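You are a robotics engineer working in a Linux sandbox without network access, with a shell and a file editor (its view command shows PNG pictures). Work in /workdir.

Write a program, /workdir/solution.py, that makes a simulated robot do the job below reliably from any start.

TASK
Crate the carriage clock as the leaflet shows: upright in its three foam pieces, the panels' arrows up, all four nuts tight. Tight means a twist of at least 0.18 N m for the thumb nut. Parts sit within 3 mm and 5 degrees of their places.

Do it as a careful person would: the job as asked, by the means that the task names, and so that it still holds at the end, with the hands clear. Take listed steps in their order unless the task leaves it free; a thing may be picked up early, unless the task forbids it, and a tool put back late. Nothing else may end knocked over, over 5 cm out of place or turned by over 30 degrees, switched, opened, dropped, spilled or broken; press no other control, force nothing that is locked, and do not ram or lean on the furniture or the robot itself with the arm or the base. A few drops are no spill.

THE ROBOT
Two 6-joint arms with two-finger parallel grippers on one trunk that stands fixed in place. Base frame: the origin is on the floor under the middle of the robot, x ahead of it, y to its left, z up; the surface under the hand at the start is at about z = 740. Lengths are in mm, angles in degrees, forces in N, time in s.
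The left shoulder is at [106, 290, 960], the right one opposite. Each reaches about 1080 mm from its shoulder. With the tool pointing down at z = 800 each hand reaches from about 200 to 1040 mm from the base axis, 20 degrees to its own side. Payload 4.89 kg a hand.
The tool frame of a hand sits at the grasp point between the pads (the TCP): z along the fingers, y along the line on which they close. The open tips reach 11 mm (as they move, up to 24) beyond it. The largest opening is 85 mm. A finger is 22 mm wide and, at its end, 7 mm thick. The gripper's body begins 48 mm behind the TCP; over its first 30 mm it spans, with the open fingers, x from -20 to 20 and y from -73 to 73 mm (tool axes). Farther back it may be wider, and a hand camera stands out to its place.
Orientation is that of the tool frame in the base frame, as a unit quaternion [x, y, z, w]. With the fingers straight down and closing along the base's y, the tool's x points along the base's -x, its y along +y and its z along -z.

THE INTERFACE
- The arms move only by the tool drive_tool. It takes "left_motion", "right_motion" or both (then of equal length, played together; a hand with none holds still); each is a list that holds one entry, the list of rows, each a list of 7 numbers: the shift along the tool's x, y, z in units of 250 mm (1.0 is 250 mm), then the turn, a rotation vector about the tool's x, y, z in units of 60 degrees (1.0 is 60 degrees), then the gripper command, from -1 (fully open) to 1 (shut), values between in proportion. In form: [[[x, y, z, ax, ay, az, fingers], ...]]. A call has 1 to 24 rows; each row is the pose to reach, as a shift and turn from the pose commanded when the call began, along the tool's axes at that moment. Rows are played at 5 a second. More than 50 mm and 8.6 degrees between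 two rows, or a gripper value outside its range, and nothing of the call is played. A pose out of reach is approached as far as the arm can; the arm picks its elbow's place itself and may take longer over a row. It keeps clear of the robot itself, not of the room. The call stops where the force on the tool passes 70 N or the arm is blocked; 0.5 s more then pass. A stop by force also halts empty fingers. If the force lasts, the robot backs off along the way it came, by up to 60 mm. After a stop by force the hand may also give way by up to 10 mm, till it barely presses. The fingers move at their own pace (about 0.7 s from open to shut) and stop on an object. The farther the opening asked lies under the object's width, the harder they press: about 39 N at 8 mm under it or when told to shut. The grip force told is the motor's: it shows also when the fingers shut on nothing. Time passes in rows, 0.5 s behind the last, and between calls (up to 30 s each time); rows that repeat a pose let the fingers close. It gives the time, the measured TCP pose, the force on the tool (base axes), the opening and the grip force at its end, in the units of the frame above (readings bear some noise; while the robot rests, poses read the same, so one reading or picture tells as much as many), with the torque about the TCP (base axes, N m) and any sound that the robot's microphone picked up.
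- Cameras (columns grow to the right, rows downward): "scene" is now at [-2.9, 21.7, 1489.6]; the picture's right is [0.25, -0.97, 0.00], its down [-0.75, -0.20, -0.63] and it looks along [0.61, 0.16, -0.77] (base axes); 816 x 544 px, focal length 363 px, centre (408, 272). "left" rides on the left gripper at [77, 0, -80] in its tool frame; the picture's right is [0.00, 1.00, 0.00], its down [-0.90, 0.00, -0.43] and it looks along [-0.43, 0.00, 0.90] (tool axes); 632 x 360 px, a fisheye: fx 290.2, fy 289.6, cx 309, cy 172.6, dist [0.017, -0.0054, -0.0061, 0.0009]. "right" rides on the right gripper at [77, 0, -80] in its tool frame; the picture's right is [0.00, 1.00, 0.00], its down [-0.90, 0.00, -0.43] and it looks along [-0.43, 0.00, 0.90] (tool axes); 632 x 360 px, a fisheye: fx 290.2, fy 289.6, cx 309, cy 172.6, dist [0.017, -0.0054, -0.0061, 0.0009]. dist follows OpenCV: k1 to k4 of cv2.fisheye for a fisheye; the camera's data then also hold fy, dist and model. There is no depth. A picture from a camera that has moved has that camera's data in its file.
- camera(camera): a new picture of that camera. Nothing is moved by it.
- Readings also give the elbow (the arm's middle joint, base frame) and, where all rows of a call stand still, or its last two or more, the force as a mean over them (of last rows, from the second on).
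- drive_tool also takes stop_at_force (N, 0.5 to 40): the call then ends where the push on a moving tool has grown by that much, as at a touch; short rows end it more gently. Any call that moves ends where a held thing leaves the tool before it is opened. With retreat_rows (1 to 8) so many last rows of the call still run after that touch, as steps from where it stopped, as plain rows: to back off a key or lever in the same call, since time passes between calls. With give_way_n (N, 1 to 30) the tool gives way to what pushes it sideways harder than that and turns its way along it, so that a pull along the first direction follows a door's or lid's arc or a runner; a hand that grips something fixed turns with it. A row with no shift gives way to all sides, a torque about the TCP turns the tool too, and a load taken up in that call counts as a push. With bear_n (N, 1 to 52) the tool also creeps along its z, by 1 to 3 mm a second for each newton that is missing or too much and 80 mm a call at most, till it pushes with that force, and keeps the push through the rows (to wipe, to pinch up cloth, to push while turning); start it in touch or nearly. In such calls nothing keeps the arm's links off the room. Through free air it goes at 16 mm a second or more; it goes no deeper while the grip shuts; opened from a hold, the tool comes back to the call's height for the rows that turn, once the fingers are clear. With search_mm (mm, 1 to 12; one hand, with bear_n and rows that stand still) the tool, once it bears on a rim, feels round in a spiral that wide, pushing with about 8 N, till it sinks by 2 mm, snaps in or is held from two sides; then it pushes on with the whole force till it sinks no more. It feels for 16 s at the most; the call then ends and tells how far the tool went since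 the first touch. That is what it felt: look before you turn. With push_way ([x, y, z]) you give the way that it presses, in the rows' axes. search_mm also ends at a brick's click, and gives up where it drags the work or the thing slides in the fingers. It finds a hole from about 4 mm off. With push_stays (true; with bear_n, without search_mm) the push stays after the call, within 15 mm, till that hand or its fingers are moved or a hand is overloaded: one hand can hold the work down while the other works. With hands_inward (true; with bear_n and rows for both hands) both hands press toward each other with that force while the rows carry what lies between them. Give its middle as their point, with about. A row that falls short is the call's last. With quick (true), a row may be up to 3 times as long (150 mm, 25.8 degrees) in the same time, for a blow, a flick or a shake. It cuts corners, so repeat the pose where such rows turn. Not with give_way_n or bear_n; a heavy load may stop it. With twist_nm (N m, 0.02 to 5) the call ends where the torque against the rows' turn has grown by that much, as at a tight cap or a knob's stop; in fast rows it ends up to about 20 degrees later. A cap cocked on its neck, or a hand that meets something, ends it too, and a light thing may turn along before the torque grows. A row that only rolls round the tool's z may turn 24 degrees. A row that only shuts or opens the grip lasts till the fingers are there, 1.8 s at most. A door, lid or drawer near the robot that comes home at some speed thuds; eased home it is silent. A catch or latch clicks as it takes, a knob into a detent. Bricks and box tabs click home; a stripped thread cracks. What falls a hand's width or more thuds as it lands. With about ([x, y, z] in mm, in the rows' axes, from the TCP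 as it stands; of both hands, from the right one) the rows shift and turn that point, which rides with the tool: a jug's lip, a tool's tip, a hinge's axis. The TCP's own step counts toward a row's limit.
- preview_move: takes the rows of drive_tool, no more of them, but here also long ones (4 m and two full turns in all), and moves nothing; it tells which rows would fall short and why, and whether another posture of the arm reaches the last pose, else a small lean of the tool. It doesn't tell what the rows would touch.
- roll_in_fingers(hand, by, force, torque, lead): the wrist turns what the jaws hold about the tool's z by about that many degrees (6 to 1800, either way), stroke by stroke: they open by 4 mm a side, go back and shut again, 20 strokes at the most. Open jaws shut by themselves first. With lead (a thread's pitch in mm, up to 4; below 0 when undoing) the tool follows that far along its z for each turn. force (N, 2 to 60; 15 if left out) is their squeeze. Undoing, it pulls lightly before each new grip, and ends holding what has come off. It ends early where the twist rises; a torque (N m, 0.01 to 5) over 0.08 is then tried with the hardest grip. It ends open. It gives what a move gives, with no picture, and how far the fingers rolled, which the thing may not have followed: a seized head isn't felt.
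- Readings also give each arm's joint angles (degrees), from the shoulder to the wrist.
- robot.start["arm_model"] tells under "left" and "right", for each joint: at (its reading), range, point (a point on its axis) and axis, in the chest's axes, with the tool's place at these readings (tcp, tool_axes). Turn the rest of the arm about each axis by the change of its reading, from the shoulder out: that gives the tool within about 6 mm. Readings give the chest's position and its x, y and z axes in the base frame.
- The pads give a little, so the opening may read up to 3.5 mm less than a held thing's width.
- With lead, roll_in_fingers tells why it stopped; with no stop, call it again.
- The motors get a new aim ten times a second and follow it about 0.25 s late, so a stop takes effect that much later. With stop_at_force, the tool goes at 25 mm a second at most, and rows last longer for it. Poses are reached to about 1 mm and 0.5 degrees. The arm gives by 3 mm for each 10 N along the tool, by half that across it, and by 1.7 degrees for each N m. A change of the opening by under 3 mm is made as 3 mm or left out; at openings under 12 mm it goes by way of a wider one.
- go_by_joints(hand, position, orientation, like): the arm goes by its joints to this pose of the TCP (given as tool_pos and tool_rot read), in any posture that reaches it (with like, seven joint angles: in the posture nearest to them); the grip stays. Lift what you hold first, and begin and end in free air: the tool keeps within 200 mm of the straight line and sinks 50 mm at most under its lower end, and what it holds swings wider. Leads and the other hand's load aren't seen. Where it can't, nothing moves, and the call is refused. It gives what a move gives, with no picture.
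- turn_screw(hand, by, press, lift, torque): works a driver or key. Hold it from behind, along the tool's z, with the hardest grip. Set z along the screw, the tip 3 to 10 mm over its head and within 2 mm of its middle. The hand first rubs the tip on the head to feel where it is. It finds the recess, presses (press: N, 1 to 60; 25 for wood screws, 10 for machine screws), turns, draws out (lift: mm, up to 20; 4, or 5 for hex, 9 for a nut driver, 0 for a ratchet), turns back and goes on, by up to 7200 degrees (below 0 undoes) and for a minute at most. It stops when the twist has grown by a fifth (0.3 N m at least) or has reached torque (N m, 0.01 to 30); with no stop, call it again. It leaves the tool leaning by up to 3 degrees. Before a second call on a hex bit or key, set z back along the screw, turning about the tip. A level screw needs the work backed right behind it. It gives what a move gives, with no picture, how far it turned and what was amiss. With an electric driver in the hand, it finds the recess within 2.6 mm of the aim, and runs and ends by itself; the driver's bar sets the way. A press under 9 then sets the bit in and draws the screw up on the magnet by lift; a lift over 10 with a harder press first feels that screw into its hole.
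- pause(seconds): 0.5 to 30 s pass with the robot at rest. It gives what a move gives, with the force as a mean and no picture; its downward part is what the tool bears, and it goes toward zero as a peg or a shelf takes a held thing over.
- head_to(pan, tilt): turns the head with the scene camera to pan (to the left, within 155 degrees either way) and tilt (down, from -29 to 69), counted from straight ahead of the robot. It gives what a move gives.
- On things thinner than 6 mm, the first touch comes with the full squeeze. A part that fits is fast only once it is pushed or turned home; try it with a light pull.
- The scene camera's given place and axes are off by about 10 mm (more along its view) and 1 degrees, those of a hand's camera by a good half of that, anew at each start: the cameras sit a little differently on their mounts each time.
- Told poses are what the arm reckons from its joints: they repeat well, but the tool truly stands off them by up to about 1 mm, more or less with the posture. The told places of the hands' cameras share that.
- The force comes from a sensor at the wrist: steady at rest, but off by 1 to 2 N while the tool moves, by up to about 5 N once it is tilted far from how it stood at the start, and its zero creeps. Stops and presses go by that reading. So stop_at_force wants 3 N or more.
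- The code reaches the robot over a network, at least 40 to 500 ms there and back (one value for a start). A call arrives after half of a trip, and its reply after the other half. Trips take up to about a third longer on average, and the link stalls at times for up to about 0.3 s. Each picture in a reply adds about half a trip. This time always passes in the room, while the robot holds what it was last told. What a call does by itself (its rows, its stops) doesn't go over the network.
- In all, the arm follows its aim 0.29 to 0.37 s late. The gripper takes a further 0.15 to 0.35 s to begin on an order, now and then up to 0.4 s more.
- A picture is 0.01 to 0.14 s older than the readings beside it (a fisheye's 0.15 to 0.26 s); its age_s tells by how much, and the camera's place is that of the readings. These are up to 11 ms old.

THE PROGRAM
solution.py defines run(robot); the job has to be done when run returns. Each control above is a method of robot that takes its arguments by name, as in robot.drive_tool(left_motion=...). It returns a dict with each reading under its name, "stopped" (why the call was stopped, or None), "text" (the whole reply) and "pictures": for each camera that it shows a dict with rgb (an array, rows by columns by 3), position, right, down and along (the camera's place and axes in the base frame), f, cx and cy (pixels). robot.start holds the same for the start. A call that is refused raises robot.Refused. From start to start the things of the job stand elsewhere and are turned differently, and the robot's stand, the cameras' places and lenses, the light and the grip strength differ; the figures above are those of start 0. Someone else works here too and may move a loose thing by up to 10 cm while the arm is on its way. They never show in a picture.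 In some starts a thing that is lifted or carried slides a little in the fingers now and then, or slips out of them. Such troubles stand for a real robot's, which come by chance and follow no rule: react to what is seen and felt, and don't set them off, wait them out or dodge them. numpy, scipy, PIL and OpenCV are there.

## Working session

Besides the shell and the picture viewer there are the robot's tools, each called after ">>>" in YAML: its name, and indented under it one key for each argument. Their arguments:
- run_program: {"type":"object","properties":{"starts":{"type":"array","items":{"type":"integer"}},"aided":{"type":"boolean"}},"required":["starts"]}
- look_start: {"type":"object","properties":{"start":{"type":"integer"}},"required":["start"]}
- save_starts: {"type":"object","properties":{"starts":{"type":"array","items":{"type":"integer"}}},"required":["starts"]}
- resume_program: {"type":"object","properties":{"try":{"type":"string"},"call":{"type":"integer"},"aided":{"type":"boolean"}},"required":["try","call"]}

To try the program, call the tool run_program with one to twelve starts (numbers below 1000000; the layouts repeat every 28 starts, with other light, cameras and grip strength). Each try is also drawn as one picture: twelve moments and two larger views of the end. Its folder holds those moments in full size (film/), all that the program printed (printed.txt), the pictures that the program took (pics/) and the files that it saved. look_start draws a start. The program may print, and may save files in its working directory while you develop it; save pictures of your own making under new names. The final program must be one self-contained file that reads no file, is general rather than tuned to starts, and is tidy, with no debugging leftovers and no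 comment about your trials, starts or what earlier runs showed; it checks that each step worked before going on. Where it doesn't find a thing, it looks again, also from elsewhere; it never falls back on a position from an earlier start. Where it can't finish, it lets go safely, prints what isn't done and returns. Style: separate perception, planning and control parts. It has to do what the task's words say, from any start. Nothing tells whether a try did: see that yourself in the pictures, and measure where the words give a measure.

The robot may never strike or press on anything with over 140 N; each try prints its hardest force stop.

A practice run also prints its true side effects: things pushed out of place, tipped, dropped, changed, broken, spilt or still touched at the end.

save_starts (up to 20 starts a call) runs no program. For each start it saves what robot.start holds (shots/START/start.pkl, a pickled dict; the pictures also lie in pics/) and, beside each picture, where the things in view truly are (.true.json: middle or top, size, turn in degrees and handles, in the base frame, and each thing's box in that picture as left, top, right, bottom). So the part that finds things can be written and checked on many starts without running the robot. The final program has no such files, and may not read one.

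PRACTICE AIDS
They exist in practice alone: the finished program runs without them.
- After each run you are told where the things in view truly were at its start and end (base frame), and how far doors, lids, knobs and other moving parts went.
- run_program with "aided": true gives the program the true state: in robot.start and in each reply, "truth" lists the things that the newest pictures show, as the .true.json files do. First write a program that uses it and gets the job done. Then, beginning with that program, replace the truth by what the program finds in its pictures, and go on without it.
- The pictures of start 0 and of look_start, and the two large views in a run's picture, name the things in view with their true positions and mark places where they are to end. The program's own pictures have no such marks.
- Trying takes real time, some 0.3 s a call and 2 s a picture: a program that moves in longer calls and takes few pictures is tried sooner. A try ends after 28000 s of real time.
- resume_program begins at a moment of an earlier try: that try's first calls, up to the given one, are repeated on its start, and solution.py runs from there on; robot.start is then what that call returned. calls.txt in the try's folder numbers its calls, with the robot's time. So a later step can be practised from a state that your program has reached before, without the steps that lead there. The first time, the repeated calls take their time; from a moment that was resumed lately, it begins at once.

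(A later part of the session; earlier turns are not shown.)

```bash
cd /workdir && grep -v "^   #\|^  view" runs/016_start5/log.txt | cut -c1-150
```

```text
===== 3 post call 93 t 197.2 real 182
== plan post left slot [517 -19 803] tilt 0 lean 0 heading 92 open 48 48 cost 2.62
  track post [0.85] [-1.05  1.08 -0.52  0.08  0.01  0.28]
  track post [0.85] [-0.01 -0.07  0.29  0.04 -0.01 -0.12]
  short [0.14 0.26 0.47]
  load post [0.82, 0.86] [-0.48 -0.2   0.37 -0.39  0.34  0.19]
  load post [0.81, 0.79] [-0.02  0.02 -0.   -0.   -0.    0.  ]
  crate [np.float64(0.84)] 559 [ 1.29 -0.19 -0.05  0.02 -0.07  0.09]
  off 1.88 [ -0.03  -1.28 -10.82]
  load post [0.85, 0.83] [ 0.01  0.02 -0.    0.   -0.    0.  ]
  crate [np.float64(0.83)] 522 [ 0.04 -0.23  0.14 -0.01 -0.06  0.07]
  off 0.65 [ 0.04  0.42 -0.05]
PROBE h96 ax0 d0.0 at [ 0.53 -0.17 96.15] F [-0.19  1.8   0.5 ] M [-0.03  0.01  0.01]
PROBE h96 ax0 d0.7 at [ 0.53  0.33 96.35] F [-0.99  1.5   0.7 ] M [ 0.1  -0.07  0.01]
PROBE h96 ax0 d1.4 at [ 1.23 -0.07 96.05] F [-1.89  1.91  0.9 ] M [0.11 0.16 0.01]
PROBE h96 ax0 d2.1 at [ 1.53 -0.37 95.84] F [-2.89  2.61  0.4 ] M [0.14 0.19 0.01]
PROBE h96 ax0 d0.7 at [ 1.63  0.03 95.74] F [-3.19  2.91  0.1 ] M [0.18 0.12 0.01]
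PROBE h96 ax0 d0.0 at [ 0.83  0.33 95.85] F [0.21 1.6  0.5 ] M [ 0.12 -0.08 -0.  ]
PROBE h96 ax0 d-0.7 at [-1.17 -0.06 95.55] F [ 0.31  1.8  -0.1 ] M [ 0.06 -0.02  0.01]
PROBE h96 ax0 d-1.4 at [-0.67 -0.26 96.45] F [ 1.5  -0.01 -0.1 ] M [-0.06 -0.09  0.  ]
PROBE h96 ax0 d-2.1 at [-1.17 -0.46 96.45] F [2.8  0.89 0.4 ] M [-0.09 -0.12  0.  ]
PROBE h96 ax0 d-0.7 at [-1.77  0.24 95.65] F [ 2.7   0.29 -0.  ] M [ 0.02 -0.09 -0.  ]
PROBE h96 ax0 d0.0 at [ 0.13  0.03 96.15] F [ 0.1  0.3 -0.2] M [ 0.02  0.01 -0.  ]
PROBE h96 ax1 d0.0 at [-0.17 -0.07 96.05] F [-0.9  0.4 -0.3] M [-0.01  0.13  0.  ]
PROBE h96 ax1 d0.7 at [ 0.03  0.43 96.05] F [-0.7  0.3  0.3] M [-0.03  0.18  0.  ]
PROBE h96 ax1 d1.4 at [ 0.13  1.33 95.75] F [-2.3  -0.69 -0.2 ] M [-0.14  0.3  -0.01]
PROBE h96 ax1 d2.1 at [ 0.13  1.43 95.75] F [-2.31 -1.19 -0.8 ] M [-0.04  0.29  0.  ]
PROBE h96 ax1 d0.7 at [-0.17  1.33 96.45] F [-2.5  -0.79 -0.1 ] M [-0.11  0.27 -0.01]
PROBE h96 ax1 d0.0 at [ 0.33  0.23 96.75] F [-1.59  2.21  0.2 ] M [ 0.07  0.1  -0.  ]
PROBE h96 ax1 d-0.7 at [ 0.23  0.03 96.25] F [-1.39  3.21  0.9 ] M [ 0.12  0.12 -0.01]
PROBE h96 ax1 d-1.4 at [ 0.52 -1.77 95.35] F [-1.89  3.21  0.3 ] M [ 0.15  0.1  -0.  ]
PROBE h96 ax1 d-2.1 at [ 0.02 -2.27 95.35] F [-1.79  3.31  0.1 ] M [ 0.14  0.11 -0.  ]
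PROBE h96 ax1 d-0.7 at [-0.38 -1.97 96.15] F [-0.79  1.4  -0.6 ] M [-0.03  0.11  0.  ]
PROBE h96 ax1 d0.0 at [-0.17  0.03 96.15] F [-1.01 -1.8  -0.2 ] M [-0.2   0.17  0.  ]
PROBE h92 at [ 0.63  0.43 92.45] F [-2.5  -0.29  0.9 ] M [-0.06  0.18  0.01]
PROBE h90 at [ 0.22  0.13 89.35] F [-0.7  0.1  0.2] M [-0.01  0.06  0.01]
PROBE h88 at [ 0.12  0.03 88.45] F [-0.8  1.   0.6] M [ 0.09  0.01 -0.  ]
PROBE h86 at [ 0.12 -0.06 86.45] F [-0.4  0.9  1.1] M [-0.12  0.    0.  ]
PROBE h84 at [ 0.41 -0.37 83.55] F [-0.2  0.2  0.3] M [-0.03 -0.02  0.  ]
PROBE h82 at [ 0.31  0.04 82.15] F [-0.4  0.3  0.2] M [-0.04 -0.03  0.  ]
PROBE h78 at [ 0.21 -0.06 78.05] F [-0.4  0.2  0.2] M [-0.03 -0.04  0.  ]
PROBE h74 at [-0.3  -0.16 73.95] F [-0.3  0.3  0.1] M [-0.06 -0.02  0.  ]
PROBE h70 at [-0.   -0.16 69.65] F [-0.3  0.3  0.3] M [-0.06 -0.04  0.  ]
PROBE h66 at [-0.    0.04 66.25] F [-0.5 -0.3  0.2] M [ 0.03 -0.05 -0.  ]
PROBE h62 at [-0.21 -0.06 61.75] F [-0.5 -0.2  0.1] M [ 0.04  0.05 -0.  ]
PROBE h62 ax0 d0.0 at [ 0.19  0.34 62.35] F [-1.8  -0.19 -1.1 ] M [ 0.    0.22 -0.01]
PROBE h62 ax0 d0.7 at [ 0.29  0.34 62.35] F [-2.1  -0.69 -0.4 ] M [ 0.07  0.18 -0.  ]
PROBE h62 ax0 d1.4 at [ 1.59 -0.17 62.24] F [-3.09  2.11  0.5 ] M [ 0.07  0.22 -0.01]
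PROBE h62 ax0 d2.1 at [ 2.39  0.13 62.04] F [-3.09  2.21 -0.1 ] M [ 0.07  0.31 -0.01]
PROBE h62 ax0 d0.7 at [ 1.49  0.04 61.85] F [-0.49  2.6   1.1 ] M [ 0.12  0.07 -0.01]
PROBE h62 ax0 d0.0 at [-0.01 -0.16 61.65] F [ 0.   0.9 -0.1] M [-0.02  0.02 -0.01]
PROBE h62 ax0 d-0.7 at [-0.21 -0.46 62.35] F [ 1.   0.4 -0.6] M [-0.04 -0.26 -0.01]
PROBE h62 ax0 d-1.4 at [-1.31 -0.25 62.35] F [ 2.8  -1.11  0.2 ] M [-0.02 -0.09 -0.02]
PROBE h62 ax0 d-2.1 at [-1.71 -0.05 61.45] F [2.1  0.59 0.9 ] M [-0.01 -0.14 -0.01]
PROBE h62 ax0 d-0.7 at [-1.61 -0.25 61.25] F [0.  0.1 0.4] M [-0.06 -0.07 -0.01]
PROBE h62 ax0 d0.0 at [-0.11  0.14 62.05] F [-1.6   0.21  0.1 ] M [-0.08  0.07 -0.01]
PROBE h62 ax1 d0.0 at [-0.11  0.14 62.05] F [-2.    0.31 -0.2 ] M [-0.08  0.03 -0.01]
PROBE h62 ax1 d0.7 at [ 0.29  0.54 62.65] F [-3.    0.31 -0.9 ] M [-0.08  0.21 -0.01]
PROBE h62 ax1 d1.4 at [ 0.2   1.44 61.75] F [-2.1  -0.29  0.3 ] M [-0.1   0.17 -0.02]
PROBE h62 ax1 d2.1 at [ 0.2   1.44 61.75] F [-1.8   0.11  0.5 ] M [-0.13  0.18  0.  ]
PROBE h62 ax1 d0.7 at [ 0.1   1.54 62.55] F [-1.7  -0.19 -0.9 ] M [-0.08  0.15 -0.01]
PROBE h62 ax1 d0.0 at [-0.01 -0.16 62.45] F [-1.7   0.81  0.4 ] M [0.01 0.12 0.  ]
PROBE h62 ax1 d-0.7 at [ 0.09 -0.16 61.95] F [-1.29  3.3   1.2 ] M [ 0.06  0.09 -0.  ]
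PROBE h62 ax1 d-1.4 at [-0.11 -1.16 61.95] F [-2.39  3.31  0.  ] M [ 0.01  0.12 -0.01]
PROBE h62 ax1 d-2.1 at [ 0.08 -2.26 62.25] F [-2.59  3.61  0.  ] M [ 0.01  0.34 -0.02]
PROBE h62 ax1 d-0.7 at [ 0.48 -1.66 61.35] F [-3.19  1.41 -0.3 ] M [-0.03  0.35 -0.01]
PROBE h62 ax1 d0.0 at [-0.11 -0.86 62.35] F [-1.4   0.21 -0.4 ] M [-0.14  0.1   0.  ]
PROBE h56 at [ 0.28  0.04 55.85] F [-0.7  0.3 -0.3] M [-0.12  0.01  0.  ]
PROBE h50 at [ 0.38  0.04 49.95] F [-0.4  0.1  0.3] M [-0.04  0.    0.  ]
PROBE h44 at [ 0.27  0.14 44.05] F [-0.4  0.3 -0.1] M [-0.05  0.01 -0.01]
PROBE h38 at [-0.93  0.15 38.55] F [0.  0.2 0.2] M [-0.03  0.02  0.  ]
PROBE h32 at [ 0.46  0.15 31.55] F [0.  0.5 0.3] M [-0.08  0.04  0.01]
PROBE h26 at [ 0.25  0.05 25.85] F [ 0.2  0.1 -0.1] M [-0.02  0.06  0.  ]
PROBE h20 at [-0.55 -0.05 20.65] F [-0.1  0.5 -0.1] M [-0.09 -0.01  0.  ]
PROBE h14 at [ 0.04  0.35 13.75] F [-0.3  0.5  0.2] M [-0.11  0.02  0.01]
PROBE h8 at [ 0.13 -0.75  7.85] F [-1.1  0.4  0.4] M [-0.08 -0.08  0.  ]
PROBE h2 at [-0.37  0.16  7.75] F [-1.5 -3.3 13.5] M [-0.21 -0.06 -0.04]
PROBE end at [0.13 0.55 3.15] F [-3.49 -2.99 19.8 ] M [-0.19  0.11 -0.03]
  crate [np.float64(0.8)] 607 [ 0.42  0.08  0.4   0.   -0.09  0.7 ]
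  track post [0.8] [-0.01 -0.01 -0.39 -0.01 -0.21 -0.  ]
  seated post 0.8 False [-1.11  0.45  0.   -0.   -0.    0.03]
===== 4 post call 180 t 356.6 real 504
== plan post left slot [ 633 -190  795] tilt 0 lean 0 heading 32 open 48 48 cost 3.97
  track post [0.88] [ 0.47 -1.36 -0.6  -0.03  0.    0.17]
  track post [0.89] [-0.14 -0.04  0.15  0.01  0.03  0.16]
  short [-0.4  -0.4   0.15]
  load post [0.87, 0.86] [-0.38 -0.01 -0.   -0.    0.    0.  ]
  load post [0.84, 0.84] [ 0.01  0.01 -0.   -0.    0.    0.  ]
  crate [np.float64(0.82)] 762 [ 0.2  -0.77 -0.01 -0.03 -0.04  0.06]
  off 1.14 [ -0.59   0.39 -12.26]
  load post [0.83, 0.82] [ 0.06 -0.01 -0.   -0.    0.    0.  ]
  crate [np.float64(0.82)] 750 [-0.39 -0.27  0.01 -0.03 -0.03 -0.12]
  off 0.88 [0.05 0.42 0.36]
PROBE h96 ax0 d0.0 at [-0.23 -0.1  96.54] F [-0.39  0.51 -0.4 ] M [ 0.23 -0.03 -0.01]
PROBE h96 ax0 d0.7 at [ 0.86 -0.32 96.24] F [-2.38  1.04  0.3 ] M [ 0.08  0.11 -0.02]
PROBE h96 ax0 d1.4 at [ 1.36 -0.32 95.64] F [-3.81 -0.64  0.4 ] M [-0.02  0.15 -0.01]
PROBE h96 ax0 d2.1 at [ 1.56 -0.33 95.54] F [-3.61 -0.35  0.7 ] M [ 0.    0.16 -0.01]
PROBE h96 ax0 d0.7 at [ 1.28  0.88 96.54] F [-0.81 -0.49 -0.6 ] M [ 0.04 -0.03 -0.02]
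PROBE h96 ax0 d0.0 at [ 0.46 -0.41 96.24] F [-0.2 -0.1 -0.2] M [ 0.11 -0.03 -0.  ]
PROBE h96 ax0 d-0.7 at [-0.43  0.3  96.14] F [ 1.08 -1.02 -0.4 ] M [ 0.02 -0.22 -0.01]
PROBE h96 ax0 d-1.4 at [-0.73 -0.09 96.24] F [ 2.39 -0.54  0.2 ] M [ 0.05 -0.27 -0.01]
PROBE h96 ax0 d-2.1 at [-1.53  0.22 95.74] F [3.02 1.05 0.6 ] M [ 0.18 -0.23 -0.  ]
PROBE h96 ax0 d-0.7 at [-1.43  0.42 95.84] F [0.63 1.79 0.  ] M [ 0.31 -0.12 -0.  ]
PROBE h96 ax0 d0.0 at [ 0.06 -0.51 95.84] F [0.03 2.1  0.3 ] M [ 0.24 -0.14 -0.02]
PROBE h96 ax1 d0.0 at [-0.14 -0.2  95.64] F [-0.9   0.21 -0.5 ] M [ 0.21 -0.04 -0.02]
PROBE h96 ax1 d0.7 at [-0.33 -0.1  96.34] F [-0.31 -0.4  -0.3 ] M [ 0.17 -0.07 -0.02]
PROBE h96 ax1 d1.4 at [ 0.59  1.49 96.24] F [-0.83 -2.19 -1.  ] M [-0.17 -0.01 -0.01]
PROBE h96 ax1 d2.1 at [-0.11  1.5  96.04] F [-0.25 -3.3  -0.1 ] M [-0.18 -0.05 -0.02]
PROBE h96 ax1 d0.7 at [ 0.08  0.79 95.84] F [-0.23 -1.8  -0.3 ] M [-0.11 -0.1  -0.01]
PROBE h96 ax1 d0.0 at [ 0.18  0.79 95.74] F [-0.6  -0.29 -0.8 ] M [ 0.04 -0.08 -0.02]
PROBE h96 ax1 d-0.7 at [-0.44 -0.6  96.64] F [-0.67  2.21 -0.5 ] M [ 0.21 -0.   -0.01]
PROBE h96 ax1 d-1.4 at [-0.25 -1.2  96.14] F [-0.37  1.81 -0.3 ] M [ 0.25  0.01 -0.01]
PROBE h96 ax1 d-2.1 at [ 0.54 -2.01 96.34] F [-0.07  2.3  -0.2 ] M [ 0.25 -0.05 -0.02]
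PROBE h96 ax1 d-0.7 at [ 0.25 -0.91 95.24] F [-0.11 -0.7  -0.8 ] M [ 0.09 -0.04 -0.01]
PROBE h96 ax1 d0.0 at [ 0.46 -0.61 96.24] F [ 0.77 -2.21 -0.9 ] M [-0.   -0.04 -0.01]
PROBE h92 at [-0.14 -0.2  93.54] F [ 2.38 -1.34  1.2 ] M [-0.08 -0.19  0.01]
PROBE h90 at [ 0.06 -0.4  88.74] F [2.2  0.07 0.5 ] M [ 0.01 -0.19 -0.  ]
PROBE h88 at [ 0.07  0.1  88.04] F [ 2.5  -0.24 -0.4 ] M [ 0.07 -0.22 -0.01]
PROBE h86 at [-0.24 -0.2  85.94] F [ 2.7  -0.24 -0.4 ] M [ 0.13 -0.1  -0.  ]
PROBE h84 at [-0.04 -0.2  84.04] F [-0.21 -0.5  -0.3 ] M [ 0.08 -0.12 -0.  ]
PROBE h82 at [ 0.16  0.2  81.84] F [-0.2 -0.2 -0.3] M [ 0.02 -0.01 -0.  ]
PROBE h78 at [ 0.06  0.   78.54] F [-0.21 -0.5  -0.1 ] M [ 0.05 -0.02 -0.  ]
PROBE h74 at [-0.14  0.01 73.94] F [-0.41 -0.69 -0.3 ] M [ 0.09 -0.07 -0.01]
PROBE h70 at [ 0.16  0.01 69.54] F [-0.51 -0.49 -0.3 ] M [ 0.04 -0.07 -0.  ]
PROBE h66 at [ 0.35 -0.09 66.24] F [-0.71 -0.39  0.1 ] M [ 0.06 -0.1  -0.01]
PROBE h62 at [-0.15  0.02 61.84] F [-0.71 -0.39  0.3 ] M [ 0.05 -0.09 -0.  ]
PROBE h62 ax0 d0.0 at [ 0.25  0.01 62.34] F [-0.1 -0.1  0.2] M [ 0.03 -0.01 -0.  ]
PROBE h62 ax0 d0.7 at [ 0.25 -0.09 62.24] F [-0.2 -0.1 -0.2] M [ 0.01 -0.04 -0.01]
PROBE h62 ax0 d1.4 at [ 1.25  0.2  62.14] F [-1.52 -1.08  0.2 ] M [ 0.01  0.05 -0.01]
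PROBE h62 ax0 d2.1 at [ 1.55  0.09 62.14] F [-2.22 -1.07  0.7 ] M [-0.03  0.11 -0.02]
PROBE h62 ax0 d0.7 at [ 1.35  0.09 62.14] F [-1.5  -0.28  0.4 ] M [ 0.    0.04 -0.01]
PROBE h62 ax0 d0.0 at [ 0.55  0.01 61.94] F [-0.2  0.  -0.1] M [-0.01 -0.03 -0.01]
PROBE h62 ax0 d-0.7 at [-0.25 -0.38 61.74] F [ 0.8  -0.21 -0.4 ] M [ 0.02 -0.06 -0.01]
PROBE h62 ax0 d-1.4 at [-1.45  0.04 61.84] F [2.8  0.06 0.3 ] M [ 0.06 -0.14 -0.01]
PROBE h62 ax0 d-2.1 at [-1.55  0.14 61.94] F [ 2.7   0.26 -0.2 ] M [ 0.13 -0.1  -0.  ]
PROBE h62 ax0 d-0.7 at [-1.45 -0.36 61.84] F [-0.78  1.61  0.1 ] M [ 0.28  0.04 -0.  ]
PROBE h62 ax0 d0.0 at [-0.55  0.22 61.74] F [-0.6   0.21 -0.9 ] M [ 0.18 -0.02 -0.01]
PROBE h62 ax1 d0.0 at [ 0.05 -0.09 62.44] F [-1.81 -0.77  0.2 ] M [0.02 0.1  0.  ]
PROBE h62 ax1 d0.7 at [ 0.36  0.71 62.24] F [-3.42 -1.15 -0.1 ] M [ 0.02 -0.05 -0.01]
PROBE h62 ax1 d1.4 at [ 0.36  0.71 62.24] F [-0.31 -0.7  -0.  ] M [ 0.02 -0.04 -0.01]
PROBE h62 ax1 d2.1 at [-0.22  1.82 61.94] F [-1.15 -3.08 -0.4 ] M [-0.1  -0.04 -0.01]
PROBE h62 ax1 d0.7 at [-0.12  1.82 61.84] F [-0.3 -0.1 -0.6] M [-0.   -0.05 -0.  ]
PROBE h62 ax1 d0.0 at [ 0.05 -0.39 62.34] F [-1.18  1.52 -0.4 ] M [ 0.06  0.01 -0.01]
PROBE h62 ax1 d-0.7 at [ 0.34 -0.79 62.44] F [-0.66  2.41 -0.3 ] M [ 0.09 -0.06 -0.02]
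PROBE h62 ax1 d-1.4 at [-0.27 -1.38 61.54] F [0.43 2.29 0.1 ] M [ 0.12 -0.01 -0.01]
PROBE h62 ax1 d-2.1 at [ 0.12 -1.79 61.54] F [-0.37  2.21  0.2 ] M [ 0.12 -0.08 -0.01]
PROBE h62 ax1 d-0.7 at [ 0.13 -1.39 62.24] F [-0.48  1.11 -0.8 ] M [ 0.15 -0.04 -0.01]
PROBE h62 ax1 d0.0 at [ 0.05 -0.29 62.04] F [-0.12 -1.2  -1.2 ] M [-0.06 -0.11 -0.01]
PROBE h56 at [-0.25  0.22 56.24] F [-0.44 -2.79 -0.8 ] M [-0.04 -0.07 -0.  ]
PROBE h50 at [ 0.25  0.22 49.84] F [-0.31 -0.7  -0.4 ] M [ 0.07 -0.05 -0.  ]
PROBE h44 at [-0.15  0.33 44.44] F [-0.51 -0.59 -0.2 ] M [ 0.07 -0.07  0.01]
PROBE h38 at [ 0.33 -0.78 37.94] F [-0.41 -0.59 -0.8 ] M [ 0.07 -0.05 -0.01]
PROBE h32 at [ 0.14  0.13 32.04] F [-0.1 -0.3 -0.4] M [ 0.03 -0.02 -0.01]
PROBE h26 at [ 0.03  0.03 26.14] F [-0.2 -0.3 -1. ] M [ 0.02 -0.03 -0.  ]
PROBE h20 at [-0.07  0.04 19.84] F [-0.31 -0.39 -0.9 ] M [ 0.04 -0.03 -0.  ]
PROBE h14 at [ 0.03  0.14 14.14] F [-0.4  -0.29 -0.7 ] M [ 0.02 -0.06 -0.01]
PROBE h8 at [0.03 0.14 7.74] F [-0.71 -0.59 -0.5 ] M [ 0.07 -0.09 -0.01]
PROBE h2 at [ 0.41 -0.76  2.34] F [-0.71 -0.49 -0.5 ] M [ 0.05 -0.1  -0.01]
PROBE end at [-0.28  0.05  0.24] F [-0.42 -1.09 -0.4 ] M [ 0.11 -0.1  -0.  ]
  crate [np.float64(0.82)] 833 [ 0.97 -0.07  0.15 -0.05 -0.06 -0.61]
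  track post [0.82] [-0.03 -0.53 -0.66 -0.19  0.1  -0.02]
  seated post 0.83 False [ 0.75 -0.88 -0.    0.    0.    0.23]
PRINT Stopped: dev stop.
PRINT Not done: post, post, panel, panel, panel, panel, pad, top, bar, bar, nut, nut, nut, nut
END t 518.4 real 745
```

```bash
cd /workdir
cat dev/ed.py; cat dev/dv.py | head -70; grep -n "load panel" -B1 runs/015_start0/log.txt | head -24 | cut -c1-140
```

```text
import re
def sub(f,a,b,n=1):
    s=open(f).read(); assert s.count(a)>=1,(f,a); open(f,'w').write(s.replace(a,b) if n==0 else s.replace(a,b,n))
def between(f,a,b,new):
    s=open(f).read(); i=s.index(a); j=s.index(b,i) if b else len(s); open(f,'w').write(s[:i]+new+s[j:])
D,E,G,H,I,J=['/workdir/src/'+n for n in ('d_finding.py','e_scene.py','g_grasps.py','h_planner.py','i_control.py','j_job.py')]
import sys,pickle,json,time,glob
sys.path.insert(0,'/workdir/src'); sys.path.insert(0,'/workdir/dev')
from c_camera import *
np.set_printoptions(suppress=True,precision=2,linewidth=170)
KIND={'crate base':'base','foam cradle':'cradle','foam collar':'collar','foam pad':'pad','carriage clock':'clock','corner post':'post','side panel':'panel','crate top':'top','clamp bar':'bar'}
def truth_list(s):
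    T={}
    for c in ['scene','left','right']:
        for t in json.load(open(f'/workdir/shots/{s%28}/pics/000_{c}.true.json'))['things']: T[(t['name'],tuple(t['centre']))]=t
    return list(T.values())
def truth_bodies(tl,tilted=False):
    B=[]
    for t in tl:
        k=KIND[t['name']]
        if t['tilt'] and not tilted: continue
        c=t['centre']; B.append(Body(k,flat_pose(c[0],c[1],c[2] if k=='post' else t['foot_top_z'][0],t['yaw'])))
    return B
def load(f):
    L=pickle.load(open(f,'rb')); M={'left':Mount(),'right':Mount()}
    V=[]
    for l in L:
        v=View(l['pic'],M[l['hand']],l['T'],l['w']); v.name=l['name']; v.hand=l['hand']; v.l=l; V.append(v)
    return V,M
def overlay(v,bodies,sc=2,crop=None,others=()):
    im=cv2.resize(v.rgb[:,:,::-1].copy(),None,fx=sc,fy=sc,interpolation=cv2.INTER_CUBIC)
    for b in bodies:
        if b.only_in not in (None,v): continue
        m=match_edges(b,v,list(bodies)+list(others),2)
        if m is None: continue
        for p,a in zip(v.project(m.points),m.agreement()):
            q=((p+.5)*sc-.5)*16
            cv2.circle(im,(int(q[0]),int(q[1])),14,(0,255,0) if a>.4 else (255,0,255),-1,cv2.LINE_AA,4)
    if crop is not None: x0,y0,x1,y1=[int(c*sc) for c in crop]; im=im[y0:y1,x0:x1].copy()
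    cv2.putText(im,str(getattr(v,'name','')),(5,20),0,.6,(0,255,255),2)
    return im
def grid(ims,out,cols=2):
    h=max(i.shape[0] for i in ims);w=max(i.shape[1] for i in ims)
    o=[cv2.copyMakeBorder(i,0,h-i.shape[0],0,w-i.shape[1],0) for i in ims]
    while len(o)%cols: o.append(o[0]*0)
    cv2.imwrite(out,np.vstack([np.hstack(o[i:i+cols]) for i in range(0,len(o),cols)]))
def rect(v,T,half,res=0.25,dots=10):
    g=np.arange(-half,half,res)+res/2; X,Y=np.meshgrid(g,-g)
    uv=v.project(apply(T,np.stack([X,Y,0*X],-1))).astype(np.float32)
    o=cv2.remap(np.ascontiguousarray(v.rgb[:,:,::-1]),uv[...,0],uv[...,1],cv2.INTER_CUBIC)
    if dots:
      for k in range(-int(half//dots)*dots,int(half),dots):
        for a in range(-int(half//dots)*dots,int(half),dots):
            cv2.circle(o,(int((k+half)/res),int((half-a)/res)),1,(255,0,0) if a and k else (0,0,255),-1)
    return o
def dims(ms,kind):
    """least squares on the plane coordinates of a shape"""
    rows=[];keys={}
    for m in ms:
        if m.body.kind!=kind: continue
        s=m.body.shape; g=m.gradient@m.body.pose_in(m.view)[:3,:3]
        w=step_weight(m.strengths)*np.exp(-.5*(m.offsets/1.5)**2); k=w.argmax(1)
        for i,ix in enumerate(m.index):
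            if s.bulge[ix] or np.allclose(s.normals[ix,0],s.normals[ix,1]): continue
            r={}
            for n in s.normals[ix]:
                ax=int(np.abs(n).argmax()); c=round(s.points[ix,ax],2); sg=1 if ax==2 else np.sign(c)
                key=('xyz'[ax],float(c if ax==2 else abs(c))); keys.setdefault(key,len(keys)); r[keys[key]]=g[i,ax]*sg
            rows.append((r,m.offsets[i,k[i]],w[i,k[i]]))
    A=np.zeros((len(rows),len(keys)));b=np.array([r[1] for r in rows]);w=np.array([r[2] for r in rows])
    for i,r in enumerate(rows):
        for k,x in r[0].items(): A[i,k]=x
    H=A.T*w@A+np.eye(len(keys))*.3; x=np.linalg.solve(H,A.T*w@b); sd=np.sqrt(np.diag(np.linalg.inv(H)))
    print(kind,' '.join('%s%g>%.1f(%.1f)'%(k[0],k[1],k[1]+x[i],sd[i]) for k,i in sorted(keys.items())))
def lens_check(ms,B,M):
    """joint linear solve incl. focal scale, cx, cy, k1"""
360-  view 85 l
361:  load panel [0.67, 0.72] [-0.44 -0.02 -1.31 -0.02 -0.23  0.11]
--
364-  view 86 l
365:  load panel [0.7, 0.69] [-0.06  0.02 -0.   -0.    0.    0.  ]
--
369-  view 87 l
370:  load panel [0.69, 0.66] [-0.  0. -0.  0. -0.  0.]
--
374-  view 88 l
375:  load panel [0.71, 0.72] [-0.65 -0.26  2.25 -0.    0.18 -0.12]
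--
379-  view 89 l
380:  load panel [0.75, 0.77] [-0.62 -0.06  0.98  0.01 -2.52 -0.12]
--
397-  view 90 l
398:  load panel [0.33, 0.39, 0.48, 0.5, 0.46] [ 0.19 -0.07 -6.21  0.33 11.51  0.16]
--
402-  view 91 l
403:  load panel [0.5, 0.5, 0.43, 0.5, 0.54] [ 2.72 -0.42  5.   -0.17  7.2   0.42]
--
407-  view 92 l
408:  load panel [0.46, 0.49, 0.35, 0.47, 0.47] [ 0.13  0.13 -0.62 -0.27  0.02  0.22]
--
```

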